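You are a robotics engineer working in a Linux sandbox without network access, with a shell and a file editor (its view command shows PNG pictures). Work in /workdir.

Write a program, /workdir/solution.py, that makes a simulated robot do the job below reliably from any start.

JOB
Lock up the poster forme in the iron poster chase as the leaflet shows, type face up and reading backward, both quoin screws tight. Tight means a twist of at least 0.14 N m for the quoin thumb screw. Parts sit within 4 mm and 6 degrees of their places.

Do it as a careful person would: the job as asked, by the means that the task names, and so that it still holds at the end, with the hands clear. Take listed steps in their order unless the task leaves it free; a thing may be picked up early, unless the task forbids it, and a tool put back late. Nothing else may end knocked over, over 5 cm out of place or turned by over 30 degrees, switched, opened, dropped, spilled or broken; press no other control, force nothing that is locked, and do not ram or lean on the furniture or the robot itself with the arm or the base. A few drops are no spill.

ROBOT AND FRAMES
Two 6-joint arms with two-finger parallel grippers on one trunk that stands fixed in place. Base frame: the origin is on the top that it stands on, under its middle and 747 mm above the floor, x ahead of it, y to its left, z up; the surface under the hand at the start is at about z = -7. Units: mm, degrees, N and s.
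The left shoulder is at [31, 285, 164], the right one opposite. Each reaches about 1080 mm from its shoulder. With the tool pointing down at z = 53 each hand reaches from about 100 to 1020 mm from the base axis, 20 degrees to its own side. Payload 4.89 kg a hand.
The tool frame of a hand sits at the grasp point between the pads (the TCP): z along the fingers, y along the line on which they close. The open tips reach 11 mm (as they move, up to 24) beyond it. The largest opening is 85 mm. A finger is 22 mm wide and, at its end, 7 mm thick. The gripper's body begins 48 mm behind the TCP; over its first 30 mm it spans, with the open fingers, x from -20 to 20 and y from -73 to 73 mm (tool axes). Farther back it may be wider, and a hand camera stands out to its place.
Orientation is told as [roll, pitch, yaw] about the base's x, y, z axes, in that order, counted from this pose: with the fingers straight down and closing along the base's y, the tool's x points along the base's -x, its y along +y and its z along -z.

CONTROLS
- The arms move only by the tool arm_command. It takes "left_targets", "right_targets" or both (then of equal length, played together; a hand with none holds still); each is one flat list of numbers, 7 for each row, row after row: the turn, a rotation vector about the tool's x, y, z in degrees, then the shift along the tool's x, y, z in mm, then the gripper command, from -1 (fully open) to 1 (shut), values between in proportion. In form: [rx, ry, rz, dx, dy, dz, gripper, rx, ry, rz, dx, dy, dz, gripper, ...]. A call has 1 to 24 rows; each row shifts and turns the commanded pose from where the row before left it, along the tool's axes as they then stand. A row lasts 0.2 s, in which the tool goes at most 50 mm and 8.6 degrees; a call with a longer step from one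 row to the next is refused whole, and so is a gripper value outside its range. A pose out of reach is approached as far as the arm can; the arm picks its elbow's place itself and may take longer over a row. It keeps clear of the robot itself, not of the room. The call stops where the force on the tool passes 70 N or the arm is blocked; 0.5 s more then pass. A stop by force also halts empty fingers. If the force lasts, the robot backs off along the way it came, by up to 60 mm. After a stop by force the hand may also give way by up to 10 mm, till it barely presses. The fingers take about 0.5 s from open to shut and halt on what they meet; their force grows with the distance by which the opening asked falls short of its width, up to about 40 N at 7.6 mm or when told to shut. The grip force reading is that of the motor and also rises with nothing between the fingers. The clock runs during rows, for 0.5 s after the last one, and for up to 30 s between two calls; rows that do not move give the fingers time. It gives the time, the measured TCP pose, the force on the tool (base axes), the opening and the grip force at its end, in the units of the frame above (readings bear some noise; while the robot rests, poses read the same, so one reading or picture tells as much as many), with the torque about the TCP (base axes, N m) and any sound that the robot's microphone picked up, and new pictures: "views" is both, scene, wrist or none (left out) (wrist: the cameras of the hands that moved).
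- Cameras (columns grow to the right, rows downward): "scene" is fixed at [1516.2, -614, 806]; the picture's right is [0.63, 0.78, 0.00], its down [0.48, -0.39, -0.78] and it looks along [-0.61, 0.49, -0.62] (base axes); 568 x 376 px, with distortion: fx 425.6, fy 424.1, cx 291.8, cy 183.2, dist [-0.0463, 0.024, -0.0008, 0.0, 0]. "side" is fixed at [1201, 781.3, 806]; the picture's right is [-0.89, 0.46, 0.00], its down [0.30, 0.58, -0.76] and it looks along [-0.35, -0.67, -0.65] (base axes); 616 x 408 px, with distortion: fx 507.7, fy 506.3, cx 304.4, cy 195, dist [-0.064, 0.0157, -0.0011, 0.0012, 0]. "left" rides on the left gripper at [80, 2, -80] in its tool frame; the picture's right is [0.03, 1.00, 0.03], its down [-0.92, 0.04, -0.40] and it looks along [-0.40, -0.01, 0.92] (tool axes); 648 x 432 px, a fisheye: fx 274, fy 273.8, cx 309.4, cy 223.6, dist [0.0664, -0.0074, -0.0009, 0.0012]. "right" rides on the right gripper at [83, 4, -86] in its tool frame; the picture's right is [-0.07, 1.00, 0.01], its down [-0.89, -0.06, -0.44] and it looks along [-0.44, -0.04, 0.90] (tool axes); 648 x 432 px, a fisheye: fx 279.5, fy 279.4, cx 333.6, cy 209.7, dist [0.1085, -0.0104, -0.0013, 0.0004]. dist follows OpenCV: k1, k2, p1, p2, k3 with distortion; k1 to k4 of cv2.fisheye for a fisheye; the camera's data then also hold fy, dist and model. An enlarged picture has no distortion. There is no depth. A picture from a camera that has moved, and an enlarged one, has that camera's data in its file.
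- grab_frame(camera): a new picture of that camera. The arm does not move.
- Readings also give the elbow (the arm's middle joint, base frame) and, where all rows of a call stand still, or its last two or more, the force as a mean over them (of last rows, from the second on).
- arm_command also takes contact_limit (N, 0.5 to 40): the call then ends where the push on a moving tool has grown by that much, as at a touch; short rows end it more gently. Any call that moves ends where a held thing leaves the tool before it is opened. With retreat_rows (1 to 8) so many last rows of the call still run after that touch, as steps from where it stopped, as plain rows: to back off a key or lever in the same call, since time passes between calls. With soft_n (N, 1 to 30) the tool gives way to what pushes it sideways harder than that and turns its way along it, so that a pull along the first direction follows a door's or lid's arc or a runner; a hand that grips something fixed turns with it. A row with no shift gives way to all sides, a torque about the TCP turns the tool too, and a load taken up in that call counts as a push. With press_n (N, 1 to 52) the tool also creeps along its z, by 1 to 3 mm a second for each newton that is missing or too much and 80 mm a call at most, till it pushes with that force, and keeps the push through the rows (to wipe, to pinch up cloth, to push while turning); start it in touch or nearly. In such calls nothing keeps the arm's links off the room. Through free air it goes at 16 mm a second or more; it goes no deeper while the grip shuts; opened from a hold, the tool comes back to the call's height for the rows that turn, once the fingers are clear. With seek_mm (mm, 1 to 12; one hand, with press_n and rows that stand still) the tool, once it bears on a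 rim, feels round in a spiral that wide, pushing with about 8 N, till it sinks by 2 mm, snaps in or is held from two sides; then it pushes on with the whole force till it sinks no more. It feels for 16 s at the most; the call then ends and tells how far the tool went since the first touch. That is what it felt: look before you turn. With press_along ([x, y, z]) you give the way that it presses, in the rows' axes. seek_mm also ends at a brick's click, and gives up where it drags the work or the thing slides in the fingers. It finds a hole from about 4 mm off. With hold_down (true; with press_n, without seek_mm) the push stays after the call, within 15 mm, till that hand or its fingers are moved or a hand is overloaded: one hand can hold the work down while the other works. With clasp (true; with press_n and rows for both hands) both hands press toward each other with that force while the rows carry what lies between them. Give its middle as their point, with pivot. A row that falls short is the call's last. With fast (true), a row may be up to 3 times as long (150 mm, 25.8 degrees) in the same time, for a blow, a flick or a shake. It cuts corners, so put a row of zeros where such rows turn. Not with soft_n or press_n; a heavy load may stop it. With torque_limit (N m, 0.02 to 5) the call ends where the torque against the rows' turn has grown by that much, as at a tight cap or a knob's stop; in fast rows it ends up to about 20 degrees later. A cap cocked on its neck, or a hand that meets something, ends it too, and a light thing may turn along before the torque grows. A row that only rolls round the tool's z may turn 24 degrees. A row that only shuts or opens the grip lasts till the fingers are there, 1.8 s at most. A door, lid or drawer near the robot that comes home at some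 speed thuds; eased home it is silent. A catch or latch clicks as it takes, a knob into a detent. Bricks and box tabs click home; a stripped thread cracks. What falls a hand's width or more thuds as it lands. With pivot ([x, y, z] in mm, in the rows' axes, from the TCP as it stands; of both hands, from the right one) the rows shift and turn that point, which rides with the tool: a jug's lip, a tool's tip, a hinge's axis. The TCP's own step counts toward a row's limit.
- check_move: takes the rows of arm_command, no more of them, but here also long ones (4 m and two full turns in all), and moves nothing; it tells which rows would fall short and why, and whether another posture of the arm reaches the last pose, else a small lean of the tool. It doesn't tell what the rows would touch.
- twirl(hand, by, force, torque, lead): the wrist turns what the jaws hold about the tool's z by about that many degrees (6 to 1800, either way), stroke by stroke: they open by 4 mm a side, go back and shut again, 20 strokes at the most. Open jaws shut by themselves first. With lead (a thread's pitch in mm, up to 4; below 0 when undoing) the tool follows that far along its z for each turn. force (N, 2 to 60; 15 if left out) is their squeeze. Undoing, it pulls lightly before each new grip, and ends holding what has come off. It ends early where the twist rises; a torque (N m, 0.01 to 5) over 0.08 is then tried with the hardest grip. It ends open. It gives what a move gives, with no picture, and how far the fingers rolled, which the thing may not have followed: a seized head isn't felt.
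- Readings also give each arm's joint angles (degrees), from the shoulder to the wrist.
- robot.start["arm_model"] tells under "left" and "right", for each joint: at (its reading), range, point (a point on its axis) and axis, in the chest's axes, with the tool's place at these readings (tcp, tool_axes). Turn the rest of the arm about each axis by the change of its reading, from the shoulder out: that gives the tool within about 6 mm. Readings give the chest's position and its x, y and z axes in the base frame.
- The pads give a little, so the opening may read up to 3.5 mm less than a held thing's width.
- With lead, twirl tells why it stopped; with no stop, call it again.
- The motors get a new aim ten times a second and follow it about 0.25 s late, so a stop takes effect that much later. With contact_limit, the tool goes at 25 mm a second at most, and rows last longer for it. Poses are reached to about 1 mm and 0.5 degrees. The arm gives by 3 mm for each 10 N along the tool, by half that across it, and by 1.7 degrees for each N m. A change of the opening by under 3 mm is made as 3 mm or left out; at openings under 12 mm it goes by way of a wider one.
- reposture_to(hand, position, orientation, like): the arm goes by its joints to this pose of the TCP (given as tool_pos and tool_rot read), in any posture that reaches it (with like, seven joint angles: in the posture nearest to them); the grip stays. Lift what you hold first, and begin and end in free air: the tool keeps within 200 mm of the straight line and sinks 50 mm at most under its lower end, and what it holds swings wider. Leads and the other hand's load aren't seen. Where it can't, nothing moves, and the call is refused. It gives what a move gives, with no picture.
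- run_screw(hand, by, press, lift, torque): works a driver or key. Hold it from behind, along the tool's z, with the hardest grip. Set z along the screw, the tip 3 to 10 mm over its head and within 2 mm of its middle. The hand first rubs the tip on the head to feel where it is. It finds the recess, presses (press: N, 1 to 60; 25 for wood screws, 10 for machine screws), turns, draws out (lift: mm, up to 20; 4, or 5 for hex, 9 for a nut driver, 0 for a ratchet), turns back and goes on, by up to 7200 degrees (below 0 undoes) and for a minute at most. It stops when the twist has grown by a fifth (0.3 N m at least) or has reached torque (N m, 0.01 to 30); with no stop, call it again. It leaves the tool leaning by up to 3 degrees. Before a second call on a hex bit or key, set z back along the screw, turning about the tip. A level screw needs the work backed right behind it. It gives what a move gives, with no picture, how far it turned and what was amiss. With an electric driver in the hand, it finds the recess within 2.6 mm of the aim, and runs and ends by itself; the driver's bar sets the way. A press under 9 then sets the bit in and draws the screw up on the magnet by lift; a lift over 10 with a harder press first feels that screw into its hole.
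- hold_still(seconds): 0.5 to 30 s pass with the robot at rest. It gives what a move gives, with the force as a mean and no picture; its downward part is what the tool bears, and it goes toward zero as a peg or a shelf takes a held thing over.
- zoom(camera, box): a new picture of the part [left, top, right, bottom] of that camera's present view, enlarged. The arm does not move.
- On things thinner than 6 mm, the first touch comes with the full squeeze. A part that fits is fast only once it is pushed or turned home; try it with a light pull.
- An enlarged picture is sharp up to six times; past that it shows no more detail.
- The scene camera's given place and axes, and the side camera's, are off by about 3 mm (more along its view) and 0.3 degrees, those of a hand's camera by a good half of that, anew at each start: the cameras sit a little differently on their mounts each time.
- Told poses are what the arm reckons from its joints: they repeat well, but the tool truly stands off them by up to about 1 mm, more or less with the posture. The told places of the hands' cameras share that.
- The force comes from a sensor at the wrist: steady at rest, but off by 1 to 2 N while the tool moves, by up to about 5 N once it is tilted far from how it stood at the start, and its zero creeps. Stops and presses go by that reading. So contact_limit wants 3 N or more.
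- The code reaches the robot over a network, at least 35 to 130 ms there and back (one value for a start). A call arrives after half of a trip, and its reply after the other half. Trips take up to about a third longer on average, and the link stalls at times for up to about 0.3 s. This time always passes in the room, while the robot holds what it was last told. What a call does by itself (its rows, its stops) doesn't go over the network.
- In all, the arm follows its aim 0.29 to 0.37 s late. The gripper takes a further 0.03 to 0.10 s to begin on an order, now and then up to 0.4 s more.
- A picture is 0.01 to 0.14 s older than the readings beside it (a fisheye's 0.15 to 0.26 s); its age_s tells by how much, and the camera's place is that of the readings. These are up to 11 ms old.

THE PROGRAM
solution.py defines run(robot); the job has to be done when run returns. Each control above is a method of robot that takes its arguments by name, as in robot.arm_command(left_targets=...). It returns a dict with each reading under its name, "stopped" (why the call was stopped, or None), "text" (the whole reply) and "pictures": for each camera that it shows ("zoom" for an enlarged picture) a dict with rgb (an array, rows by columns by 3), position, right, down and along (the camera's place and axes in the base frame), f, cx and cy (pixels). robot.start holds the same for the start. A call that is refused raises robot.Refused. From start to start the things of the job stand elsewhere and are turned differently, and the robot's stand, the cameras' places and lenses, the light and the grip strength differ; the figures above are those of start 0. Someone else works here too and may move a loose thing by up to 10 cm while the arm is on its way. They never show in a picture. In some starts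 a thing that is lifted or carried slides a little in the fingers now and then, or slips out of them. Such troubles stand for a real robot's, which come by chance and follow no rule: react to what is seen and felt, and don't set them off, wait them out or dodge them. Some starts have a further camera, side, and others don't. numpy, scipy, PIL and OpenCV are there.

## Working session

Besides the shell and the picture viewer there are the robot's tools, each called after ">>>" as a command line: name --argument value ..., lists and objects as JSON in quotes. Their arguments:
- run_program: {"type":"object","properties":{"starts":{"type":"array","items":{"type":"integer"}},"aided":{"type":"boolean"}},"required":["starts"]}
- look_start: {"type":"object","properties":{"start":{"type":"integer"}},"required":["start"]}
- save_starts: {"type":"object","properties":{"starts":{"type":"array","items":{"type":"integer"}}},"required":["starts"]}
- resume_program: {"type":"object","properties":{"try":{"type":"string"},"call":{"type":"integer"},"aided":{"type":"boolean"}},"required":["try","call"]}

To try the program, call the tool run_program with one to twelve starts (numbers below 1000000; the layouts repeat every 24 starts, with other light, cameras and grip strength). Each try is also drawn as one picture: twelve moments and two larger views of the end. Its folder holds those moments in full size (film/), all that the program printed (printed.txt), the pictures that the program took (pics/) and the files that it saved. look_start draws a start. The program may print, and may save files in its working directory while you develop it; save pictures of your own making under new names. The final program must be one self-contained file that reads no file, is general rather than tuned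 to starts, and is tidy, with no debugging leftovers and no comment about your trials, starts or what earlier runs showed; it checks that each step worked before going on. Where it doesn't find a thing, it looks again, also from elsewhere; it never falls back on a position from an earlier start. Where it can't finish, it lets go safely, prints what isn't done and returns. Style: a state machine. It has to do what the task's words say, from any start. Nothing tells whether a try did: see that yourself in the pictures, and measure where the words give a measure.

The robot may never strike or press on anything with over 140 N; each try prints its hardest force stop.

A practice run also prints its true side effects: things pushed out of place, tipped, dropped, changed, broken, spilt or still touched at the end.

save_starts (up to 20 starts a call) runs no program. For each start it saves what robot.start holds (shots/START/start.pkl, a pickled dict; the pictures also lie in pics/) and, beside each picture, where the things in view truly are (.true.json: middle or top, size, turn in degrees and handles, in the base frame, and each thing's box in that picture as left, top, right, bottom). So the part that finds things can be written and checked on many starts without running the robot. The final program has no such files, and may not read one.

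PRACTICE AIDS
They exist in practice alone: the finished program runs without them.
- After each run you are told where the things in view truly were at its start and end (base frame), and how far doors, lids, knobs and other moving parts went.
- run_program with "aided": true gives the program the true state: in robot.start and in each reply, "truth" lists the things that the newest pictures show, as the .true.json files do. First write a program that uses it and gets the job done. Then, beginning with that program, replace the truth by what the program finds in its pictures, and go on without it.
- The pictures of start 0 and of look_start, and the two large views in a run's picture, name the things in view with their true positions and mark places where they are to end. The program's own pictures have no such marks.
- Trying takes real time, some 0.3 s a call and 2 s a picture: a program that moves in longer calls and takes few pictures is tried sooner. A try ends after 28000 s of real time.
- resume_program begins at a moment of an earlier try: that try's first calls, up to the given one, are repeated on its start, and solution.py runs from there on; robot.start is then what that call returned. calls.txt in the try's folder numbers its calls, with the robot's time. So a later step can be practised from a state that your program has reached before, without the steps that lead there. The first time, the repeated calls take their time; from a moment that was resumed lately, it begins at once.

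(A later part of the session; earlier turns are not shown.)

>>> run_program --starts '[120,125,126,127,128,131,133,134,136,141,142,143]'

```text
start 120: the program ran to its end; ended at 1351 s after 705 calls; force stops 0; side effects: none; picture: runs/029_start120/film.png
truly, at the start (base frame, mm): poster letter p middle [978.0, 9.0, 5.0], turned -169.0 degrees; poster letter r middle [1035.0, -88.0, 5.0], turned -88.0 degrees; poster letter i middle [1070.0, -278.0, 5.0], turned -137.0 degrees; poster letter n middle [797.0, -385.0, 5.0], turned 136.0 degrees; poster letter t middle [814.0, -306.0, 5.0], turned -156.0 degrees; poster letter s middle [717.0, -246.0, 5.0], turned -169.0 degrees; poster letter a middle [882.0, -384.0, 5.0], turned 33.0 degrees; poster letter l middle [749.0, -311.0, 5.0], turned -66.0 degrees; poster letter e middle [889.0, -196.0, 5.0], turned 155.0 degrees; beech furniture stick middle [864.0, 286.0, 2.0], turned 176.0 degrees; beech furniture stick middle [680.0, 167.0, 2.0], turned -79.0 degrees; brass rule middle [911.0, 153.0, 5.0], turned -2.0 degrees; red side stick middle [782.0, 174.0, 2.0], turned -79.0 degrees; steel quoin middle [731.0, 226.0, 6.0], turned -74.0 degrees; steel quoin middle [788.0, -524.0, 6.0], turned -110.0 degrees; quoin thumb screw middle [654.0, 497.0, 7.0], turned 153.0 degrees
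truly, at the end (base frame, mm): poster letter p middle [737.0, -13.0, 18.0], turned 97.0 degrees; poster letter r middle [741.0, -45.0, 18.0], turned 96.0 degrees; poster letter i middle [744.0, -70.0, 18.0], turned 96.0 degrees; poster letter n middle [747.0, -95.0, 18.0], turned 96.0 degrees; poster letter t middle [750.0, -127.0, 18.0], turned 96.0 degrees; poster letter s middle [717.0, -246.0, 5.0], turned -169.0 degrees; poster letter a middle [891.0, -305.0, 5.0], turned 28.0 degrees; poster letter l middle [749.0, -311.0, 5.0], turned -66.0 degrees; poster letter e middle [889.0, -196.0, 5.0], turned 155.0 degrees; beech furniture stick middle [708.0, -73.0, 14.0], turned -84.0 degrees; beech furniture stick middle [700.0, 259.0, 2.0], turned 66.0 degrees; brass rule middle [851.0, 178.0, 0.0], turned 64.0 degrees; red side stick middle [998.0, -336.0, 2.0], turned 51.0 degrees; steel quoin middle [660.0, 387.0, 6.0], turned -39.0 degrees; steel quoin middle [788.0, -524.0, 6.0], turned -110.0 degrees; quoin thumb screw middle [654.0, 497.0, 7.0], turned 153.0 degrees
Not done: the rule is not in its place {1: 10, 6: 25}

start 125: the program ran to its end; ended at 1650 s after 962 calls; force stops 0; side effects: none; picture: runs/029_start125/film.png
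truly, at the start (base frame, mm): poster letter p middle [810.0, -160.0, 10.0], turned -97.0 degrees; poster letter r middle [704.0, -161.0, 10.0], turned 113.0 degrees; poster letter i middle [666.0, -444.0, 10.0], turned -52.0 degrees; poster letter n middle [961.0, -356.0, 10.0], turned 173.0 degrees; poster letter t middle [860.0, -223.0, 10.0], turned -159.0 degrees; poster letter s middle [927.0, -132.0, 10.0], turned -97.0 degrees; poster letter a middle [1054.0, -65.0, 10.0], turned 14.0 degrees; poster letter l middle [891.0, -469.0, 10.0], turned 83.0 degrees; poster letter e middle [977.0, 10.0, 10.0], turned -116.0 degrees; beech furniture stick middle [900.0, 278.0, 6.0], turned 88.0 degrees; beech furniture stick middle [798.0, 190.0, 6.0], turned 3.0 degrees; brass rule middle [729.0, 295.0, 10.0], turned 93.0 degrees; red side stick middle [694.0, 284.0, 6.0], turned 89.0 degrees; steel quoin middle [992.0, 215.0, 10.0], turned -160.0 degrees; steel quoin middle [804.0, -375.0, 10.0], turned 30.0 degrees; quoin thumb screw middle [896.0, 529.0, 11.0], turned -56.0 degrees
truly, at the end (base frame, mm): poster letter p middle [742.0, 61.0, 21.0], turned 90.0 degrees; poster letter r middle [741.0, 31.0, 21.0], turned 90.0 degrees; poster letter i middle [741.0, 8.0, 21.0], turned 90.0 degrees; poster letter n middle [741.0, -16.0, 21.0], turned 90.0 degrees; poster letter t middle [741.0, -46.0, 21.0], turned 90.0 degrees; poster letter s middle [801.0, 58.0, 21.0], turned 90.0 degrees; poster letter a middle [801.0, 22.0, 21.0], turned 90.0 degrees; poster letter l middle [801.0, -13.0, 21.0], turned 90.0 degrees; poster letter e middle [800.0, -44.0, 21.0], turned 90.0 degrees; beech furniture stick middle [709.0, 9.0, 18.0], turned -90.0 degrees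; beech furniture stick middle [833.0, 7.0, 18.0], turned -90.0 degrees; brass rule middle [771.0, 8.0, 21.0], turned 90.0 degrees; red side stick middle [783.0, 89.0, 18.0], turned -4.0 degrees; steel quoin middle [992.0, 215.0, 10.0], turned -160.0 degrees; steel quoin middle [853.0, 8.0, 21.0], turned -91.0 degrees; quoin thumb screw middle [896.0, 529.0, 11.0], turned -56.0 degrees
Not done: the quoin is not in its place {0: 2, 7: 4, 14: 18}

start 126: the program ran to its end; ended at 1747 s after 913 calls; force stops 0; side effects: none; picture: runs/029_start126/film.png
truly, at the start (base frame, mm): poster letter p middle [663.0, -458.0, 2.0], turned -123.0 degrees; poster letter r middle [974.0, 11.0, 2.0], turned -100.0 degrees; poster letter i middle [683.0, -180.0, 2.0], turned 137.0 degrees; poster letter n middle [920.0, -300.0, 2.0], turned 72.0 degrees; poster letter t middle [857.0, -155.0, 2.0], turned -111.0 degrees; poster letter s middle [679.0, -327.0, 2.0], turned -150.0 degrees; poster letter a middle [765.0, -157.0, 2.0], turned -136.0 degrees; poster letter l middle [753.0, -431.0, 2.0], turned -121.0 degrees; poster letter e middle [943.0, -137.0, 2.0], turned 99.0 degrees; beech furniture stick middle [817.0, 297.0, -2.0], turned 83.0 degrees; beech furniture stick middle [742.0, 300.0, -2.0], turned 71.0 degrees; brass rule middle [950.0, 136.0, 2.0], turned 40.0 degrees; red side stick middle [668.0, 278.0, -2.0], turned 86.0 degrees; steel quoin middle [995.0, 323.0, 2.0], turned -148.0 degrees; steel quoin middle [820.0, -388.0, 2.0], turned 86.0 degrees; quoin thumb screw middle [955.0, 420.0, 3.0], turned 143.0 degrees
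truly, at the end (base frame, mm): poster letter p middle [718.0, 86.0, 13.0], turned 88.0 degrees; poster letter r middle [717.0, 56.0, 13.0], turned 88.0 degrees; poster letter i middle [717.0, 33.0, 13.0], turned -92.0 degrees; poster letter n middle [716.0, 9.0, 13.0], turned 88.0 degrees; poster letter t middle [715.0, -21.0, 13.0], turned 88.0 degrees; poster letter s middle [778.0, 82.0, 13.0], turned 88.0 degrees; poster letter a middle [777.0, 46.0, 13.0], turned 88.0 degrees; poster letter l middle [776.0, 11.0, 13.0], turned 88.0 degrees; poster letter e middle [775.0, -20.0, 13.0], turned 88.0 degrees; beech furniture stick middle [684.0, 34.0, 10.0], turned -92.0 degrees; beech furniture stick middle [809.0, 31.0, 10.0], turned 88.0 degrees; brass rule middle [747.0, 32.0, 13.0], turned -92.0 degrees; red side stick middle [761.0, 108.0, 10.0], turned 178.0 degrees; steel quoin middle [828.0, 30.0, 13.0], turned 87.0 degrees; steel quoin middle [760.0, 127.0, 13.0], turned 177.0 degrees; quoin thumb screw middle [760.0, 127.0, 25.0], turned 81.0 degrees
locked {1: 2}

start 127: the program ran to its end; ended at 2005 s after 1088 calls; force stops 0; side effects: none; picture: runs/029_start127/film.png
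truly, at the start (base frame, mm): poster letter p middle [968.0, -447.0, 3.0], turned 77.0 degrees; poster letter r middle [892.0, -274.0, 3.0], turned 71.0 degrees; poster letter i middle [940.0, -205.0, 3.0], turned 146.0 degrees; poster letter n middle [795.0, -358.0, 3.0], turned -83.0 degrees; poster letter t middle [756.0, -434.0, 3.0], turned -68.0 degrees; poster letter s middle [733.0, -304.0, 3.0], turned 141.0 degrees; poster letter a middle [853.0, -526.0, 3.0], turned 74.0 degrees; poster letter l middle [974.0, -358.0, 3.0], turned -88.0 degrees; poster letter e middle [901.0, -380.0, 3.0], turned -95.0 degrees; beech furniture stick middle [971.0, 286.0, -1.0], turned -156.0 degrees; beech furniture stick middle [722.0, -510.0, -1.0], turned -16.0 degrees; brass rule middle [849.0, 136.0, 3.0], turned -82.0 degrees; red side stick middle [864.0, 431.0, -1.0], turned 165.0 degrees; steel quoin middle [1052.0, -31.0, 3.0], turned 27.0 degrees; steel quoin middle [707.0, 149.0, 3.0], turned 92.0 degrees; quoin thumb screw middle [908.0, 224.0, 4.0], turned -166.0 degrees
truly, at the end (base frame, mm): poster letter p middle [751.0, -50.0, 14.0], turned 86.0 degrees; poster letter r middle [749.0, -78.0, 14.0], turned 86.0 degrees; poster letter i middle [747.0, -101.0, 14.0], turned -94.0 degrees; poster letter n middle [745.0, -125.0, 14.0], turned 86.0 degrees; poster letter t middle [743.0, -154.0, 14.0], turned 86.0 degrees; poster letter s middle [810.0, -57.0, 14.0], turned 86.0 degrees; poster letter a middle [807.0, -92.0, 14.0], turned 86.0 degrees; poster letter l middle [804.0, -125.0, 14.0], turned 86.0 degrees; poster letter e middle [802.0, -156.0, 14.0], turned 86.0 degrees; beech furniture stick middle [837.0, -108.0, 11.0], turned 86.0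 degrees; beech furniture stick middle [716.0, -99.0, 11.0], turned 86.0 degrees; brass rule middle [777.0, -103.0, 14.0], turned -94.0 degrees; red side stick middle [793.0, -30.0, 11.0], turned 176.0 degrees; steel quoin middle [856.0, -110.0, 14.0], turned 84.0 degrees; steel quoin middle [793.0, -12.0, 14.0], turned 175.0 degrees; quoin thumb screw middle [793.0, -12.0, 25.0], turned -95.0 degrees
locked {7: 2, 11: 3, 12: 2}

start 128: the program ran to its end; ended at 2218 s after 1237 calls; force stops 0; side effects: none; picture: runs/029_start128/film.png
truly, at the start (base frame, mm): poster letter p middle [949.0, -258.0, 5.0], turned 172.0 degrees; poster letter r middle [715.0, -261.0, 5.0], turned 31.0 degrees; poster letter i middle [813.0, -298.0, 5.0], turned -108.0 degrees; poster letter n middle [952.0, 9.0, 5.0], turned 62.0 degrees; poster letter t middle [1020.0, -399.0, 5.0], turned 84.0 degrees; poster letter s middle [1009.0, -181.0, 5.0], turned 135.0 degrees; poster letter a middle [790.0, -235.0, 5.0], turned 157.0 degrees; poster letter l middle [875.0, -359.0, 5.0], turned 96.0 degrees; poster letter e middle [713.0, -396.0, 5.0], turned -179.0 degrees; beech furniture stick middle [757.0, 209.0, 1.0], turned -99.0 degrees; beech furniture stick middle [803.0, 231.0, 1.0], turned 93.0 degrees; brass rule middle [874.0, -509.0, 5.0], turned 169.0 degrees; red side stick middle [686.0, 190.0, 1.0], turned 101.0 degrees; steel quoin middle [986.0, 186.0, 5.0], turned 151.0 degrees; steel quoin middle [967.0, 321.0, 5.0], turned 32.0 degrees; quoin thumb screw middle [765.0, 482.0, 7.0], turned -37.0 degrees
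truly, at the end (base frame, mm): poster letter p middle [735.0, 11.0, 16.0], turned 92.0 degrees; poster letter r middle [737.0, -20.0, 16.0], turned 92.0 degrees; poster letter i middle [737.0, -43.0, 16.0], turned 92.0 degrees; poster letter n middle [738.0, -67.0, 16.0], turned 92.0 degrees; poster letter t middle [739.0, -96.0, 16.0], turned 92.0 degrees; poster letter s middle [795.0, 10.0, 16.0], turned 92.0 degrees; poster letter a middle [796.0, -26.0, 16.0], turned 92.0 degrees; poster letter l middle [798.0, -60.0, 16.0], turned 92.0 degrees; poster letter e middle [799.0, -91.0, 16.0], turned 92.0 degrees; beech furniture stick middle [829.0, -39.0, 13.0], turned -88.0 degrees; beech furniture stick middle [705.0, -44.0, 13.0], turned -88.0 degrees; brass rule middle [767.0, -42.0, 16.0], turned -88.0 degrees; red side stick middle [775.0, 34.0, 13.0], turned 2.0 degrees; steel quoin middle [848.0, -39.0, 17.0], turned 91.0 degrees; steel quoin middle [774.0, 53.0, 17.0], turned -178.0 degrees; quoin thumb screw middle [848.0, -39.0, 28.0], turned 121.0 degrees
locked {0: 3, 1: 3, 2: 4, 3: 6, 13: 3}

start 131: the program ran to its end; ended at 1261 s after 770 calls; force stops 0; side effects: none; picture: runs/029_start131/film.png
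truly, at the start (base frame, mm): poster letter p middle [683.0, -612.0, 2.0], turned 57.0 degrees; poster letter r middle [849.0, -421.0, 2.0], turned 150.0 degrees; poster letter i middle [1073.0, -326.0, 2.0], turned -16.0 degrees; poster letter n middle [748.0, -485.0, 2.0], turned 90.0 degrees; poster letter t middle [819.0, -314.0, 2.0], turned 170.0 degrees; poster letter s middle [952.0, -126.0, 2.0], turned -137.0 degrees; poster letter a middle [943.0, -360.0, 2.0], turned 74.0 degrees; poster letter l middle [985.0, -197.0, 2.0], turned 78.0 degrees; poster letter e middle [734.0, -380.0, 2.0], turned 144.0 degrees; beech furniture stick middle [920.0, 368.0, -1.0], turned -126.0 degrees; beech furniture stick middle [957.0, 56.0, -1.0], turned -160.0 degrees; brass rule middle [797.0, 117.0, 2.0], turned 89.0 degrees; red side stick middle [737.0, 248.0, -1.0], turned -84.0 degrees; steel quoin middle [946.0, 179.0, 3.0], turned -24.0 degrees; steel quoin middle [871.0, -531.0, 3.0], turned 173.0 degrees; quoin thumb screw middle [743.0, 84.0, 4.0], turned 124.0 degrees
truly, at the end (base frame, mm): poster letter p middle [742.0, -79.0, 14.0], turned 88.0 degrees; poster letter r middle [742.0, -108.0, 14.0], turned 88.0 degrees; poster letter i middle [741.0, -131.0, 14.0], turned 88.0 degrees; poster letter n middle [740.0, -155.0, 14.0], turned 88.0 degrees; poster letter t middle [739.0, -185.0, 14.0], turned 88.0 degrees; poster letter s middle [803.0, -82.0, 14.0], turned 88.0 degrees; poster letter a middle [802.0, -119.0, 14.0], turned 88.0 degrees; poster letter l middle [802.0, -153.0, 14.0], turned 88.0 degrees; poster letter e middle [800.0, -185.0, 14.0], turned 88.0 degrees; beech furniture stick middle [708.0, -130.0, 10.0], turned -92.0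 degrees; beech furniture stick middle [840.0, 94.0, -1.0], turned 178.0 degrees; brass rule middle [771.0, -132.0, 14.0], turned 88.0 degrees; red side stick middle [739.0, 150.0, -1.0], turned -137.0 degrees; steel quoin middle [946.0, 179.0, 3.0], turned -24.0 degrees; steel quoin middle [871.0, -531.0, 3.0], turned 173.0 degrees; quoin thumb screw middle [743.0, 84.0, 4.0], turned 124.0 degrees
Not done: the beech stick is not in its place {0: 3, 1: 3, 7: 3, 11: 19}

start 133: the program ran to its end; ended at 1762 s after 929 calls; force stops 0; side effects: none; picture: runs/029_start133/film.png
truly, at the start (base frame, mm): poster letter p middle [856.0, -563.0, 7.0], turned 129.0 degrees; poster letter r middle [741.0, -281.0, 7.0], turned 124.0 degrees; poster letter i middle [672.0, -278.0, 7.0], turned 166.0 degrees; poster letter n middle [880.0, -357.0, 7.0], turned 96.0 degrees; poster letter t middle [952.0, -412.0, 7.0], turned -13.0 degrees; poster letter s middle [814.0, -235.0, 7.0], turned -6.0 degrees; poster letter a middle [951.0, -171.0, 7.0], turned -148.0 degrees; poster letter l middle [923.0, -285.0, 7.0], turned -49.0 degrees; poster letter e middle [973.0, -66.0, 7.0], turned -44.0 degrees; beech furniture stick middle [702.0, 409.0, 4.0], turned -93.0 degrees; beech furniture stick middle [698.0, 212.0, 4.0], turned 102.0 degrees; brass rule middle [932.0, 432.0, 7.0], turned -76.0 degrees; red side stick middle [1028.0, 105.0, 4.0], turned -70.0 degrees; steel quoin middle [874.0, 214.0, 8.0], turned 88.0 degrees; steel quoin middle [773.0, -433.0, 8.0], turned -170.0 degrees; quoin thumb screw middle [741.0, 104.0, 9.0], turned -145.0 degrees
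truly, at the end (base frame, mm): poster letter p middle [736.0, 2.0, 19.0], turned 91.0 degrees; poster letter r middle [737.0, -29.0, 19.0], turned 91.0 degrees; poster letter i middle [738.0, -52.0, 19.0], turned 91.0 degrees; poster letter n middle [738.0, -77.0, 19.0], turned 91.0 degrees; poster letter t middle [739.0, -108.0, 19.0], turned 91.0 degrees; poster letter s middle [798.0, 1.0, 19.0], turned 91.0 degrees; poster letter a middle [799.0, -36.0, 19.0], turned 91.0 degrees; poster letter l middle [800.0, -72.0, 19.0], turned 91.0 degrees; poster letter e middle [801.0, -104.0, 19.0], turned 91.0 degrees; beech furniture stick middle [704.0, -53.0, 16.0], turned -89.0 degrees; beech furniture stick middle [833.0, -50.0, 16.0], turned -89.0 degrees; brass rule middle [769.0, -52.0, 19.0], turned -89.0 degrees; red side stick middle [779.0, 27.0, 16.0], turned -179.0 degrees; steel quoin middle [777.0, 46.0, 20.0], turned -179.0 degrees; steel quoin middle [853.0, -50.0, 20.0], turned -90.0 degrees; quoin thumb screw middle [777.0, 46.0, 31.0], turned 43.0 degrees
locked {0: 3, 7: 3, 9: 2}

start 134: the program ran to its end; ended at 1330 s after 898 calls; force stops 0; side effects: none; picture: runs/029_start134/film.png
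truly, at the start (base frame, mm): poster letter p middle [661.0, -225.0, 7.0], turned -35.0 degrees; poster letter r middle [761.0, -461.0, 7.0], turned -154.0 degrees; poster letter i middle [836.0, -371.0, 7.0], turned -48.0 degrees; poster letter n middle [732.0, -253.0, 7.0], turned -18.0 degrees; poster letter t middle [828.0, -230.0, 7.0], turned -31.0 degrees; poster letter s middle [954.0, -60.0, 7.0], turned 92.0 degrees; poster letter a middle [694.0, -326.0, 7.0], turned 79.0 degrees; poster letter l middle [837.0, -507.0, 7.0], turned 38.0 degrees; poster letter e middle [1002.0, -202.0, 7.0], turned -43.0 degrees; beech furniture stick middle [941.0, 43.0, 3.0], turned -58.0 degrees; beech furniture stick middle [701.0, 419.0, 3.0], turned 50.0 degrees; brass rule middle [787.0, 207.0, 7.0], turned 119.0 degrees; red side stick middle [709.0, 187.0, 3.0], turned -87.0 degrees; steel quoin middle [982.0, 163.0, 7.0], turned 0.0 degrees; steel quoin middle [679.0, -506.0, 7.0], turned 91.0 degrees; quoin thumb screw middle [665.0, 308.0, 9.0], turned -171.0 degrees
truly, at the end (base frame, mm): poster letter p middle [712.0, -15.0, 19.0], turned 88.0 degrees; poster letter r middle [711.0, -46.0, 19.0], turned 88.0 degrees; poster letter i middle [711.0, -69.0, 19.0], turned 88.0 degrees; poster letter n middle [710.0, -94.0, 19.0], turned 88.0 degrees; poster letter t middle [709.0, -125.0, 19.0], turned 88.0 degrees; poster letter s middle [774.0, -19.0, 19.0], turned 88.0 degrees; poster letter a middle [773.0, -57.0, 19.0], turned 88.0 degrees; poster letter l middle [772.0, -92.0, 19.0], turned 88.0 degrees; poster letter e middle [771.0, -125.0, 19.0], turned 88.0 degrees; beech furniture stick middle [806.0, -72.0, 15.0], turned -92.0 degrees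; beech furniture stick middle [677.0, -68.0, 15.0], turned 88.0 degrees; brass rule middle [742.0, -70.0, 19.0], turned 88.0 degrees; red side stick middle [756.0, 13.0, 15.0], turned 174.0 degrees; steel quoin middle [983.0, 248.0, 7.0], turned -25.0 degrees; steel quoin middle [826.0, -73.0, 19.0], turned -92.0 degrees; quoin thumb screw middle [665.0, 308.0, 9.0], turned -171.0 degrees
Not done: the quoin is not in its place {7: 3, 13: 2, 14: 18}

start 136: the program ran to its end; ended at 1677 s after 911 calls; force stops 0; side effects: none; picture: runs/029_start136/film.png
truly, at the start (base frame, mm): poster letter p middle [824.0, -278.0, 9.0], turned -179.0 degrees; poster letter r middle [665.0, -300.0, 9.0], turned -157.0 degrees; poster letter i middle [1027.0, -258.0, 9.0], turned -24.0 degrees; poster letter n middle [579.0, -43.0, 9.0], turned -110.0 degrees; poster letter t middle [835.0, -383.0, 9.0], turned 115.0 degrees; poster letter s middle [792.0, -210.0, 9.0], turned 20.0 degrees; poster letter a middle [906.0, -450.0, 9.0], turned -7.0 degrees; poster letter l middle [922.0, -210.0, 9.0], turned 169.0 degrees; poster letter e middle [672.0, -379.0, 9.0], turned 4.0 degrees; beech furniture stick middle [951.0, 116.0, 5.0], turned 51.0 degrees; beech furniture stick middle [778.0, 198.0, 5.0], turned 54.0 degrees; brass rule middle [702.0, 464.0, 9.0], turned -121.0 degrees; red side stick middle [680.0, 201.0, 5.0], turned 95.0 degrees; steel quoin middle [997.0, 372.0, 9.0], turned -35.0 degrees; steel quoin middle [742.0, -524.0, 9.0], turned 4.0 degrees; quoin thumb screw middle [876.0, 278.0, 11.0], turned -5.0 degrees
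truly, at the end (base frame, mm): poster letter p middle [724.0, 14.0, 20.0], turned 89.0 degrees; poster letter r middle [724.0, -16.0, 20.0], turned 89.0 degrees; poster letter i middle [724.0, -39.0, 20.0], turned -91.0 degrees; poster letter n middle [724.0, -63.0, 20.0], turned 89.0 degrees; poster letter t middle [723.0, -92.0, 20.0], turned 89.0 degrees; poster letter s middle [784.0, 11.0, 20.0], turned 89.0 degrees; poster letter a middle [784.0, -25.0, 20.0], turned 89.0 degrees; poster letter l middle [783.0, -59.0, 20.0], turned 89.0 degrees; poster letter e middle [782.0, -91.0, 20.0], turned 89.0 degrees; beech furniture stick middle [815.0, -40.0, 17.0], turned 89.0 degrees; beech furniture stick middle [692.0, -39.0, 17.0], turned -91.0 degrees; brass rule middle [754.0, -39.0, 20.0], turned 89.0 degrees; red side stick middle [765.0, 37.0, 17.0], turned 178.0 degrees; steel quoin middle [765.0, 54.0, 21.0], turned -2.0 degrees; steel quoin middle [834.0, -41.0, 21.0], turned 88.0 degrees; quoin thumb screw middle [765.0, 54.0, 32.0], turned -162.0 degrees
locked {0: 2, 1: 3}

start 141: the program ran to its end; ended at 729 s after 416 calls; force stops 0; side effects: none; picture: runs/029_start141/film.png
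truly, at the start (base frame, mm): poster letter p middle [1072.0, -89.0, 6.0], turned -85.0 degrees; poster letter r middle [755.0, -176.0, 6.0], turned 26.0 degrees; poster letter i middle [999.0, -101.0, 6.0], turned 68.0 degrees; poster letter n middle [739.0, -435.0, 6.0], turned 49.0 degrees; poster letter t middle [911.0, -373.0, 6.0], turned -62.0 degrees; poster letter s middle [950.0, -33.0, 6.0], turned 70.0 degrees; poster letter a middle [786.0, -84.0, 6.0], turned -99.0 degrees; poster letter l middle [906.0, -111.0, 6.0], turned 139.0 degrees; poster letter e middle [729.0, -270.0, 6.0], turned 74.0 degrees; beech furniture stick middle [759.0, 356.0, 2.0], turned -89.0 degrees; beech furniture stick middle [974.0, 78.0, 2.0], turned -85.0 degrees; brass rule middle [802.0, 285.0, 6.0], turned 87.0 degrees; red side stick middle [697.0, 464.0, 2.0], turned 98.0 degrees; steel quoin middle [877.0, 294.0, 6.0], turned -93.0 degrees; steel quoin middle [841.0, -283.0, 6.0], turned -34.0 degrees; quoin thumb screw middle [847.0, 393.0, 7.0], turned -158.0 degrees
truly, at the end (base frame, mm): poster letter p middle [1072.0, -89.0, 6.0], turned -85.0 degrees; poster letter r middle [746.0, 78.0, 17.0], turned 91.0 degrees; poster letter i middle [746.0, 55.0, 17.0], turned -89.0 degrees; poster letter n middle [748.0, 32.0, 17.0], turned 92.0 degrees; poster letter t middle [749.0, 3.0, 17.0], turned 92.0 degrees; poster letter s middle [950.0, -33.0, 6.0], turned 70.0 degrees; poster letter a middle [786.0, -84.0, 6.0], turned -99.0 degrees; poster letter l middle [906.0, -111.0, 6.0], turned 139.0 degrees; poster letter e middle [729.0, -270.0, 6.0], turned 74.0 degrees; beech furniture stick middle [715.0, 54.0, 13.0], turned -88.0 degrees; beech furniture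 stick middle [942.0, 212.0, 2.0], turned -91.0 degrees; brass rule middle [802.0, 285.0, 6.0], turned 87.0 degrees; red side stick middle [726.0, 279.0, 2.0], turned 62.0 degrees; steel quoin middle [877.0, 294.0, 6.0], turned -93.0 degrees; steel quoin middle [841.0, -283.0, 6.0], turned -34.0 degrees; quoin thumb screw middle [847.0, 393.0, 7.0], turned -158.0 degrees
Not done: the letter P is not in its place {1: 2, 5: 22}

start 142: the program ran to its end; ended at 1940 s after 1073 calls; force stops 0; side effects: none; picture: runs/029_start142/film.png
truly, at the start (base frame, mm): poster letter p middle [1009.0, -110.0, 7.0], turned -154.0 degrees; poster letter r middle [700.0, -276.0, 7.0], turned 16.0 degrees; poster letter i middle [752.0, -514.0, 7.0], turned -174.0 degrees; poster letter n middle [901.0, -359.0, 7.0], turned -112.0 degrees; poster letter t middle [967.0, -513.0, 7.0], turned 166.0 degrees; poster letter s middle [1011.0, -255.0, 7.0], turned 79.0 degrees; poster letter a middle [798.0, -269.0, 7.0], turned 75.0 degrees; poster letter l middle [961.0, -378.0, 7.0], turned 4.0 degrees; poster letter e middle [993.0, -193.0, 7.0], turned -18.0 degrees; beech furniture stick middle [843.0, 139.0, 3.0], turned -92.0 degrees; beech furniture stick middle [682.0, 134.0, 3.0], turned -89.0 degrees; brass rule middle [1027.0, 299.0, 7.0], turned -75.0 degrees; red side stick middle [742.0, 189.0, 3.0], turned -105.0 degrees; steel quoin middle [790.0, 434.0, 7.0], turned 144.0 degrees; steel quoin middle [808.0, -408.0, 7.0], turned -69.0 degrees; quoin thumb screw middle [872.0, 244.0, 9.0], turned 167.0 degrees
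truly, at the end (base frame, mm): poster letter p middle [758.0, -49.0, 18.0], turned 92.0 degrees; poster letter r middle [759.0, -78.0, 18.0], turned 92.0 degrees; poster letter i middle [759.0, -101.0, 18.0], turned -88.0 degrees; poster letter n middle [760.0, -125.0, 18.0], turned 92.0 degrees; poster letter t middle [761.0, -154.0, 18.0], turned 92.0 degrees; poster letter s middle [816.0, -50.0, 18.0], turned 92.0 degrees; poster letter a middle [818.0, -85.0, 18.0], turned 92.0 degrees; poster letter l middle [819.0, -118.0, 18.0], turned 92.0 degrees; poster letter e middle [820.0, -150.0, 18.0], turned 92.0 degrees; beech furniture stick middle [728.0, -102.0, 15.0], turned -88.0 degrees; beech furniture stick middle [850.0, -98.0, 15.0], turned 92.0 degrees; brass rule middle [789.0, -100.0, 18.0], turned -88.0 degrees; red side stick middle [797.0, -25.0, 15.0], turned -179.0 degrees; steel quoin middle [795.0, -8.0, 19.0], turned -179.0 degrees; steel quoin middle [868.0, -98.0, 19.0], turned 91.0 degrees; quoin thumb screw middle [795.0, -8.0, 30.0], turned 176.0 degrees
locked {0: 3, 5: 3, 13: 2}

start 143: the program ran to its end; ended at 1635 s after 923 calls; force stops 0; side effects: none; picture: runs/029_start143/film.png
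truly, at the start (base frame, mm): poster letter p middle [929.0, -56.0, 11.0], turned -112.0 degrees; poster letter r middle [792.0, -218.0, 11.0], turned 49.0 degrees; poster letter i middle [897.0, -371.0, 11.0], turned -94.0 degrees; poster letter n middle [866.0, -192.0, 11.0], turned -80.0 degrees; poster letter t middle [702.0, -509.0, 11.0], turned -91.0 degrees; poster letter s middle [870.0, -527.0, 11.0], turned 31.0 degrees; poster letter a middle [683.0, -242.0, 11.0], turned 24.0 degrees; poster letter l middle [752.0, -284.0, 11.0], turned 61.0 degrees; poster letter e middle [907.0, -276.0, 11.0], turned -78.0 degrees; beech furniture stick middle [1001.0, 111.0, 8.0], turned 109.0 degrees; beech furniture stick middle [777.0, 182.0, 8.0], turned 76.0 degrees; brass rule middle [736.0, 425.0, 11.0], turned 91.0 degrees; red side stick middle [685.0, 215.0, 8.0], turned -94.0 degrees; steel quoin middle [866.0, 154.0, 12.0], turned 84.0 degrees; steel quoin middle [686.0, -376.0, 12.0], turned -5.0 degrees; quoin thumb screw middle [895.0, 48.0, 13.0], turned 143.0 degrees
truly, at the end (base frame, mm): poster letter p middle [723.0, -1.0, 24.0], turned 87.0 degrees; poster letter r middle [721.0, -32.0, 24.0], turned 87.0 degrees; poster letter i middle [719.0, -56.0, 24.0], turned -93.0 degrees; poster letter n middle [718.0, -81.0, 24.0], turned 87.0 degrees; poster letter t middle [716.0, -113.0, 24.0], turned 87.0 degrees; poster letter s middle [785.0, -7.0, 24.0], turned 87.0 degrees; poster letter a middle [783.0, -45.0, 24.0], turned 87.0 degrees; poster letter l middle [781.0, -81.0, 24.0], turned 87.0 degrees; poster letter e middle [781.0, -114.0, 24.0], turned 87.0 degrees; beech furniture stick middle [819.0, -61.0, 20.0], turned -92.0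 degrees; beech furniture stick middle [686.0, -54.0, 20.0], turned 87.0 degrees; brass rule middle [751.0, -58.0, 24.0], turned -93.0 degrees; red side stick middle [768.0, 31.0, 20.0], turned 176.0 degrees; steel quoin middle [890.0, 345.0, 12.0], turned 177.0 degrees; steel quoin middle [686.0, -376.0, 12.0], turned -5.0 degrees; quoin thumb screw middle [859.0, 190.0, 12.0], turned -168.0 degrees
Not done: the side stick is not in its place {7: 5, 11: 2, 12: 18}
```

```bash
cd /workdir && ls && ls runs | tail -20 && wc -l src/* && cat sb.sh r.sh build.py
```

```text
build.py
cards.pkl
cards2.pkl
ch.pkl
dev.py
dv.py
e.py
ed.py
fit2.py
glyph.pkl
kin0.py
lean.pkl
lib0.py
mkworlds.py
model_fit.py
mont.py
off.py
parts.pkl
pics
plot_layouts.py
poly.pkl
probes
r.sh
refine_glyph.py
runs
sb.sh
shots
show.py
solution.py
src
start0
t.py
t1.py
t2.py
t_job.py
t_job.txt
t_lean.py
t_lean2.py
t_plan.py
t_rake.py
t_reach.py
t_survey.py
trace.py
v
worlds.pkl
027_start115
027_start116
027_start117
027_start118
027_start119
027_start96
027_start99
028_start99
029_start120
029_start125
029_start126
029_start127
029_start128
029_start131
029_start133
029_start134
029_start136
029_start141
029_start142
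029_start143
   126 src/10_geometry.py
   144 src/20_models.py
   113 src/30_views.py
   105 src/32_search.py
    83 src/34_fixtures.py
   134 src/36_parts.py
   204 src/40_kinematics.py
   131 src/45_arm.py
   154 src/48_bench.py
   108 src/50_rig.py
   339 src/60_grasps.py
   188 src/65_raking.py
   232 src/70_skills.py
   351 src/80_job.py
  2412 total
for d in runs/$1*; do echo "== $d"; awk '/^\[/{n=$1} /Setback|!!/{ if ($0 !~ /fingers rolled|first touch/) {s=$0; sub(/^ +/,"",s); sub(/Setback: the /,"",s); sub(/; the commanded.*/,"",s); if (s==p) c++; else {if (c) printf " x%d", c+1; printf "%s%s %s", (p?"\n":""), n, substr(s,1,150); c=0}; p=s}} END{if (c) printf " x%d", c+1; print ""}' $d/log.txt; done
r () 
{ 
    echo "=== $1";
    awk -v a=$2 -v z=$3 '/^\[/{n=substr($1,2)+0} n>=a&&n<=z' runs/$1/log.txt | grep -v "see [A-Z] \|lead\|leant" | cut -c1-120
}
import glob,sys,pickle,base64
def source(extra=None,state=None):
    s=''.join(open(f).read() for f in sorted(glob.glob('/workdir/src/*.py')))
    if extra=='final': return ''.join(l for l in s.splitlines(True) if not l.rstrip().endswith('#D'))
    if state:
        f,*n=state.split(':'); d=pickle.load(open(f,'rb')); d=d[int(n[0])] if n else d
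        s+='\nCALL=%s'%(n[-1] if n else 0)+'\nSTATE=%r\n'%pickle.dumps({k:v for k,v in d.items() if k not in('wide','overview')})
    return s+('\n'+open('/workdir/probes/common.py').read()+open(extra).read() if extra else '')
if __name__=='__main__': open('/workdir/solution.py','w').write(source(*sys.argv[1:]))
```

```bash
cd /workdir && bash sb.sh 029
```

```text
== runs/029_start120
[172] !! 173 stopped in row 15 (right hand): the held thing left the tool
[172] side stick has slipped out of the jaws.
[254] right arm has no room where it is to go.
[267] !! 275 stopped in row 3 (right hand): the held thing left the tool
[267] side stick has slipped out of the jaws.
[391] right arm has no room where it is to go.
[442] letter N lies the other way round.
[639] !! 650 stopped in row 3 (left hand): the held thing left the tool
[639] rule has slipped out of the jaws.
[700] Setback: no hand can take the rule.
[701] rule is out of reach. x3
== runs/029_start125
[84] beech stick is not where it was.
[815] fingers met something behind the side stick. x13
== runs/029_start126
[245] letter N lies the other way round.
== runs/029_start127
[725] side stick is not where it was.
== runs/029_start128
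[73] beech stick is not where it was.
[382] Setback: no hand can take the letter N.
[456] letter I is not where it was.
[486] fingers met something beside the letter I.
[493] Setback: there is no room round the letter I.
[496] fingers met something beside the letter I.
[1010] Setback: no hand can take the quoin.
== runs/029_start131
[52] beech stick is not where it was.
[525] letter E is not where it was.
[690] beech stick lies askew in the jaws. x16
== runs/029_start133
[51] beech stick is not where it was.
[608] letter A is not where it was.
== runs/029_start134
[143] letter N lies the other way round.
[712] !! 723 stopped in row 10 (right hand): the held thing left the tool
[712] quoin has slipped out of the jaws.
[757] fingers met something behind the side stick. x13
== runs/029_start136
[78] beech stick is not where it was.
== runs/029_start141
[412] letter P is out of reach. x3
== runs/029_start142
[56] beech stick is not where it was.
[316] Setback: no hand can take the letter P.
[802] !! 813 stopped in row 8 (right hand): the held thing left the tool
[802] quoin has slipped out of the jaws.
== runs/029_start143
[457] screw is not where it was.
[830] side stick is not where it was.
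[919] Setback: no hand can take the side stick. x12
```

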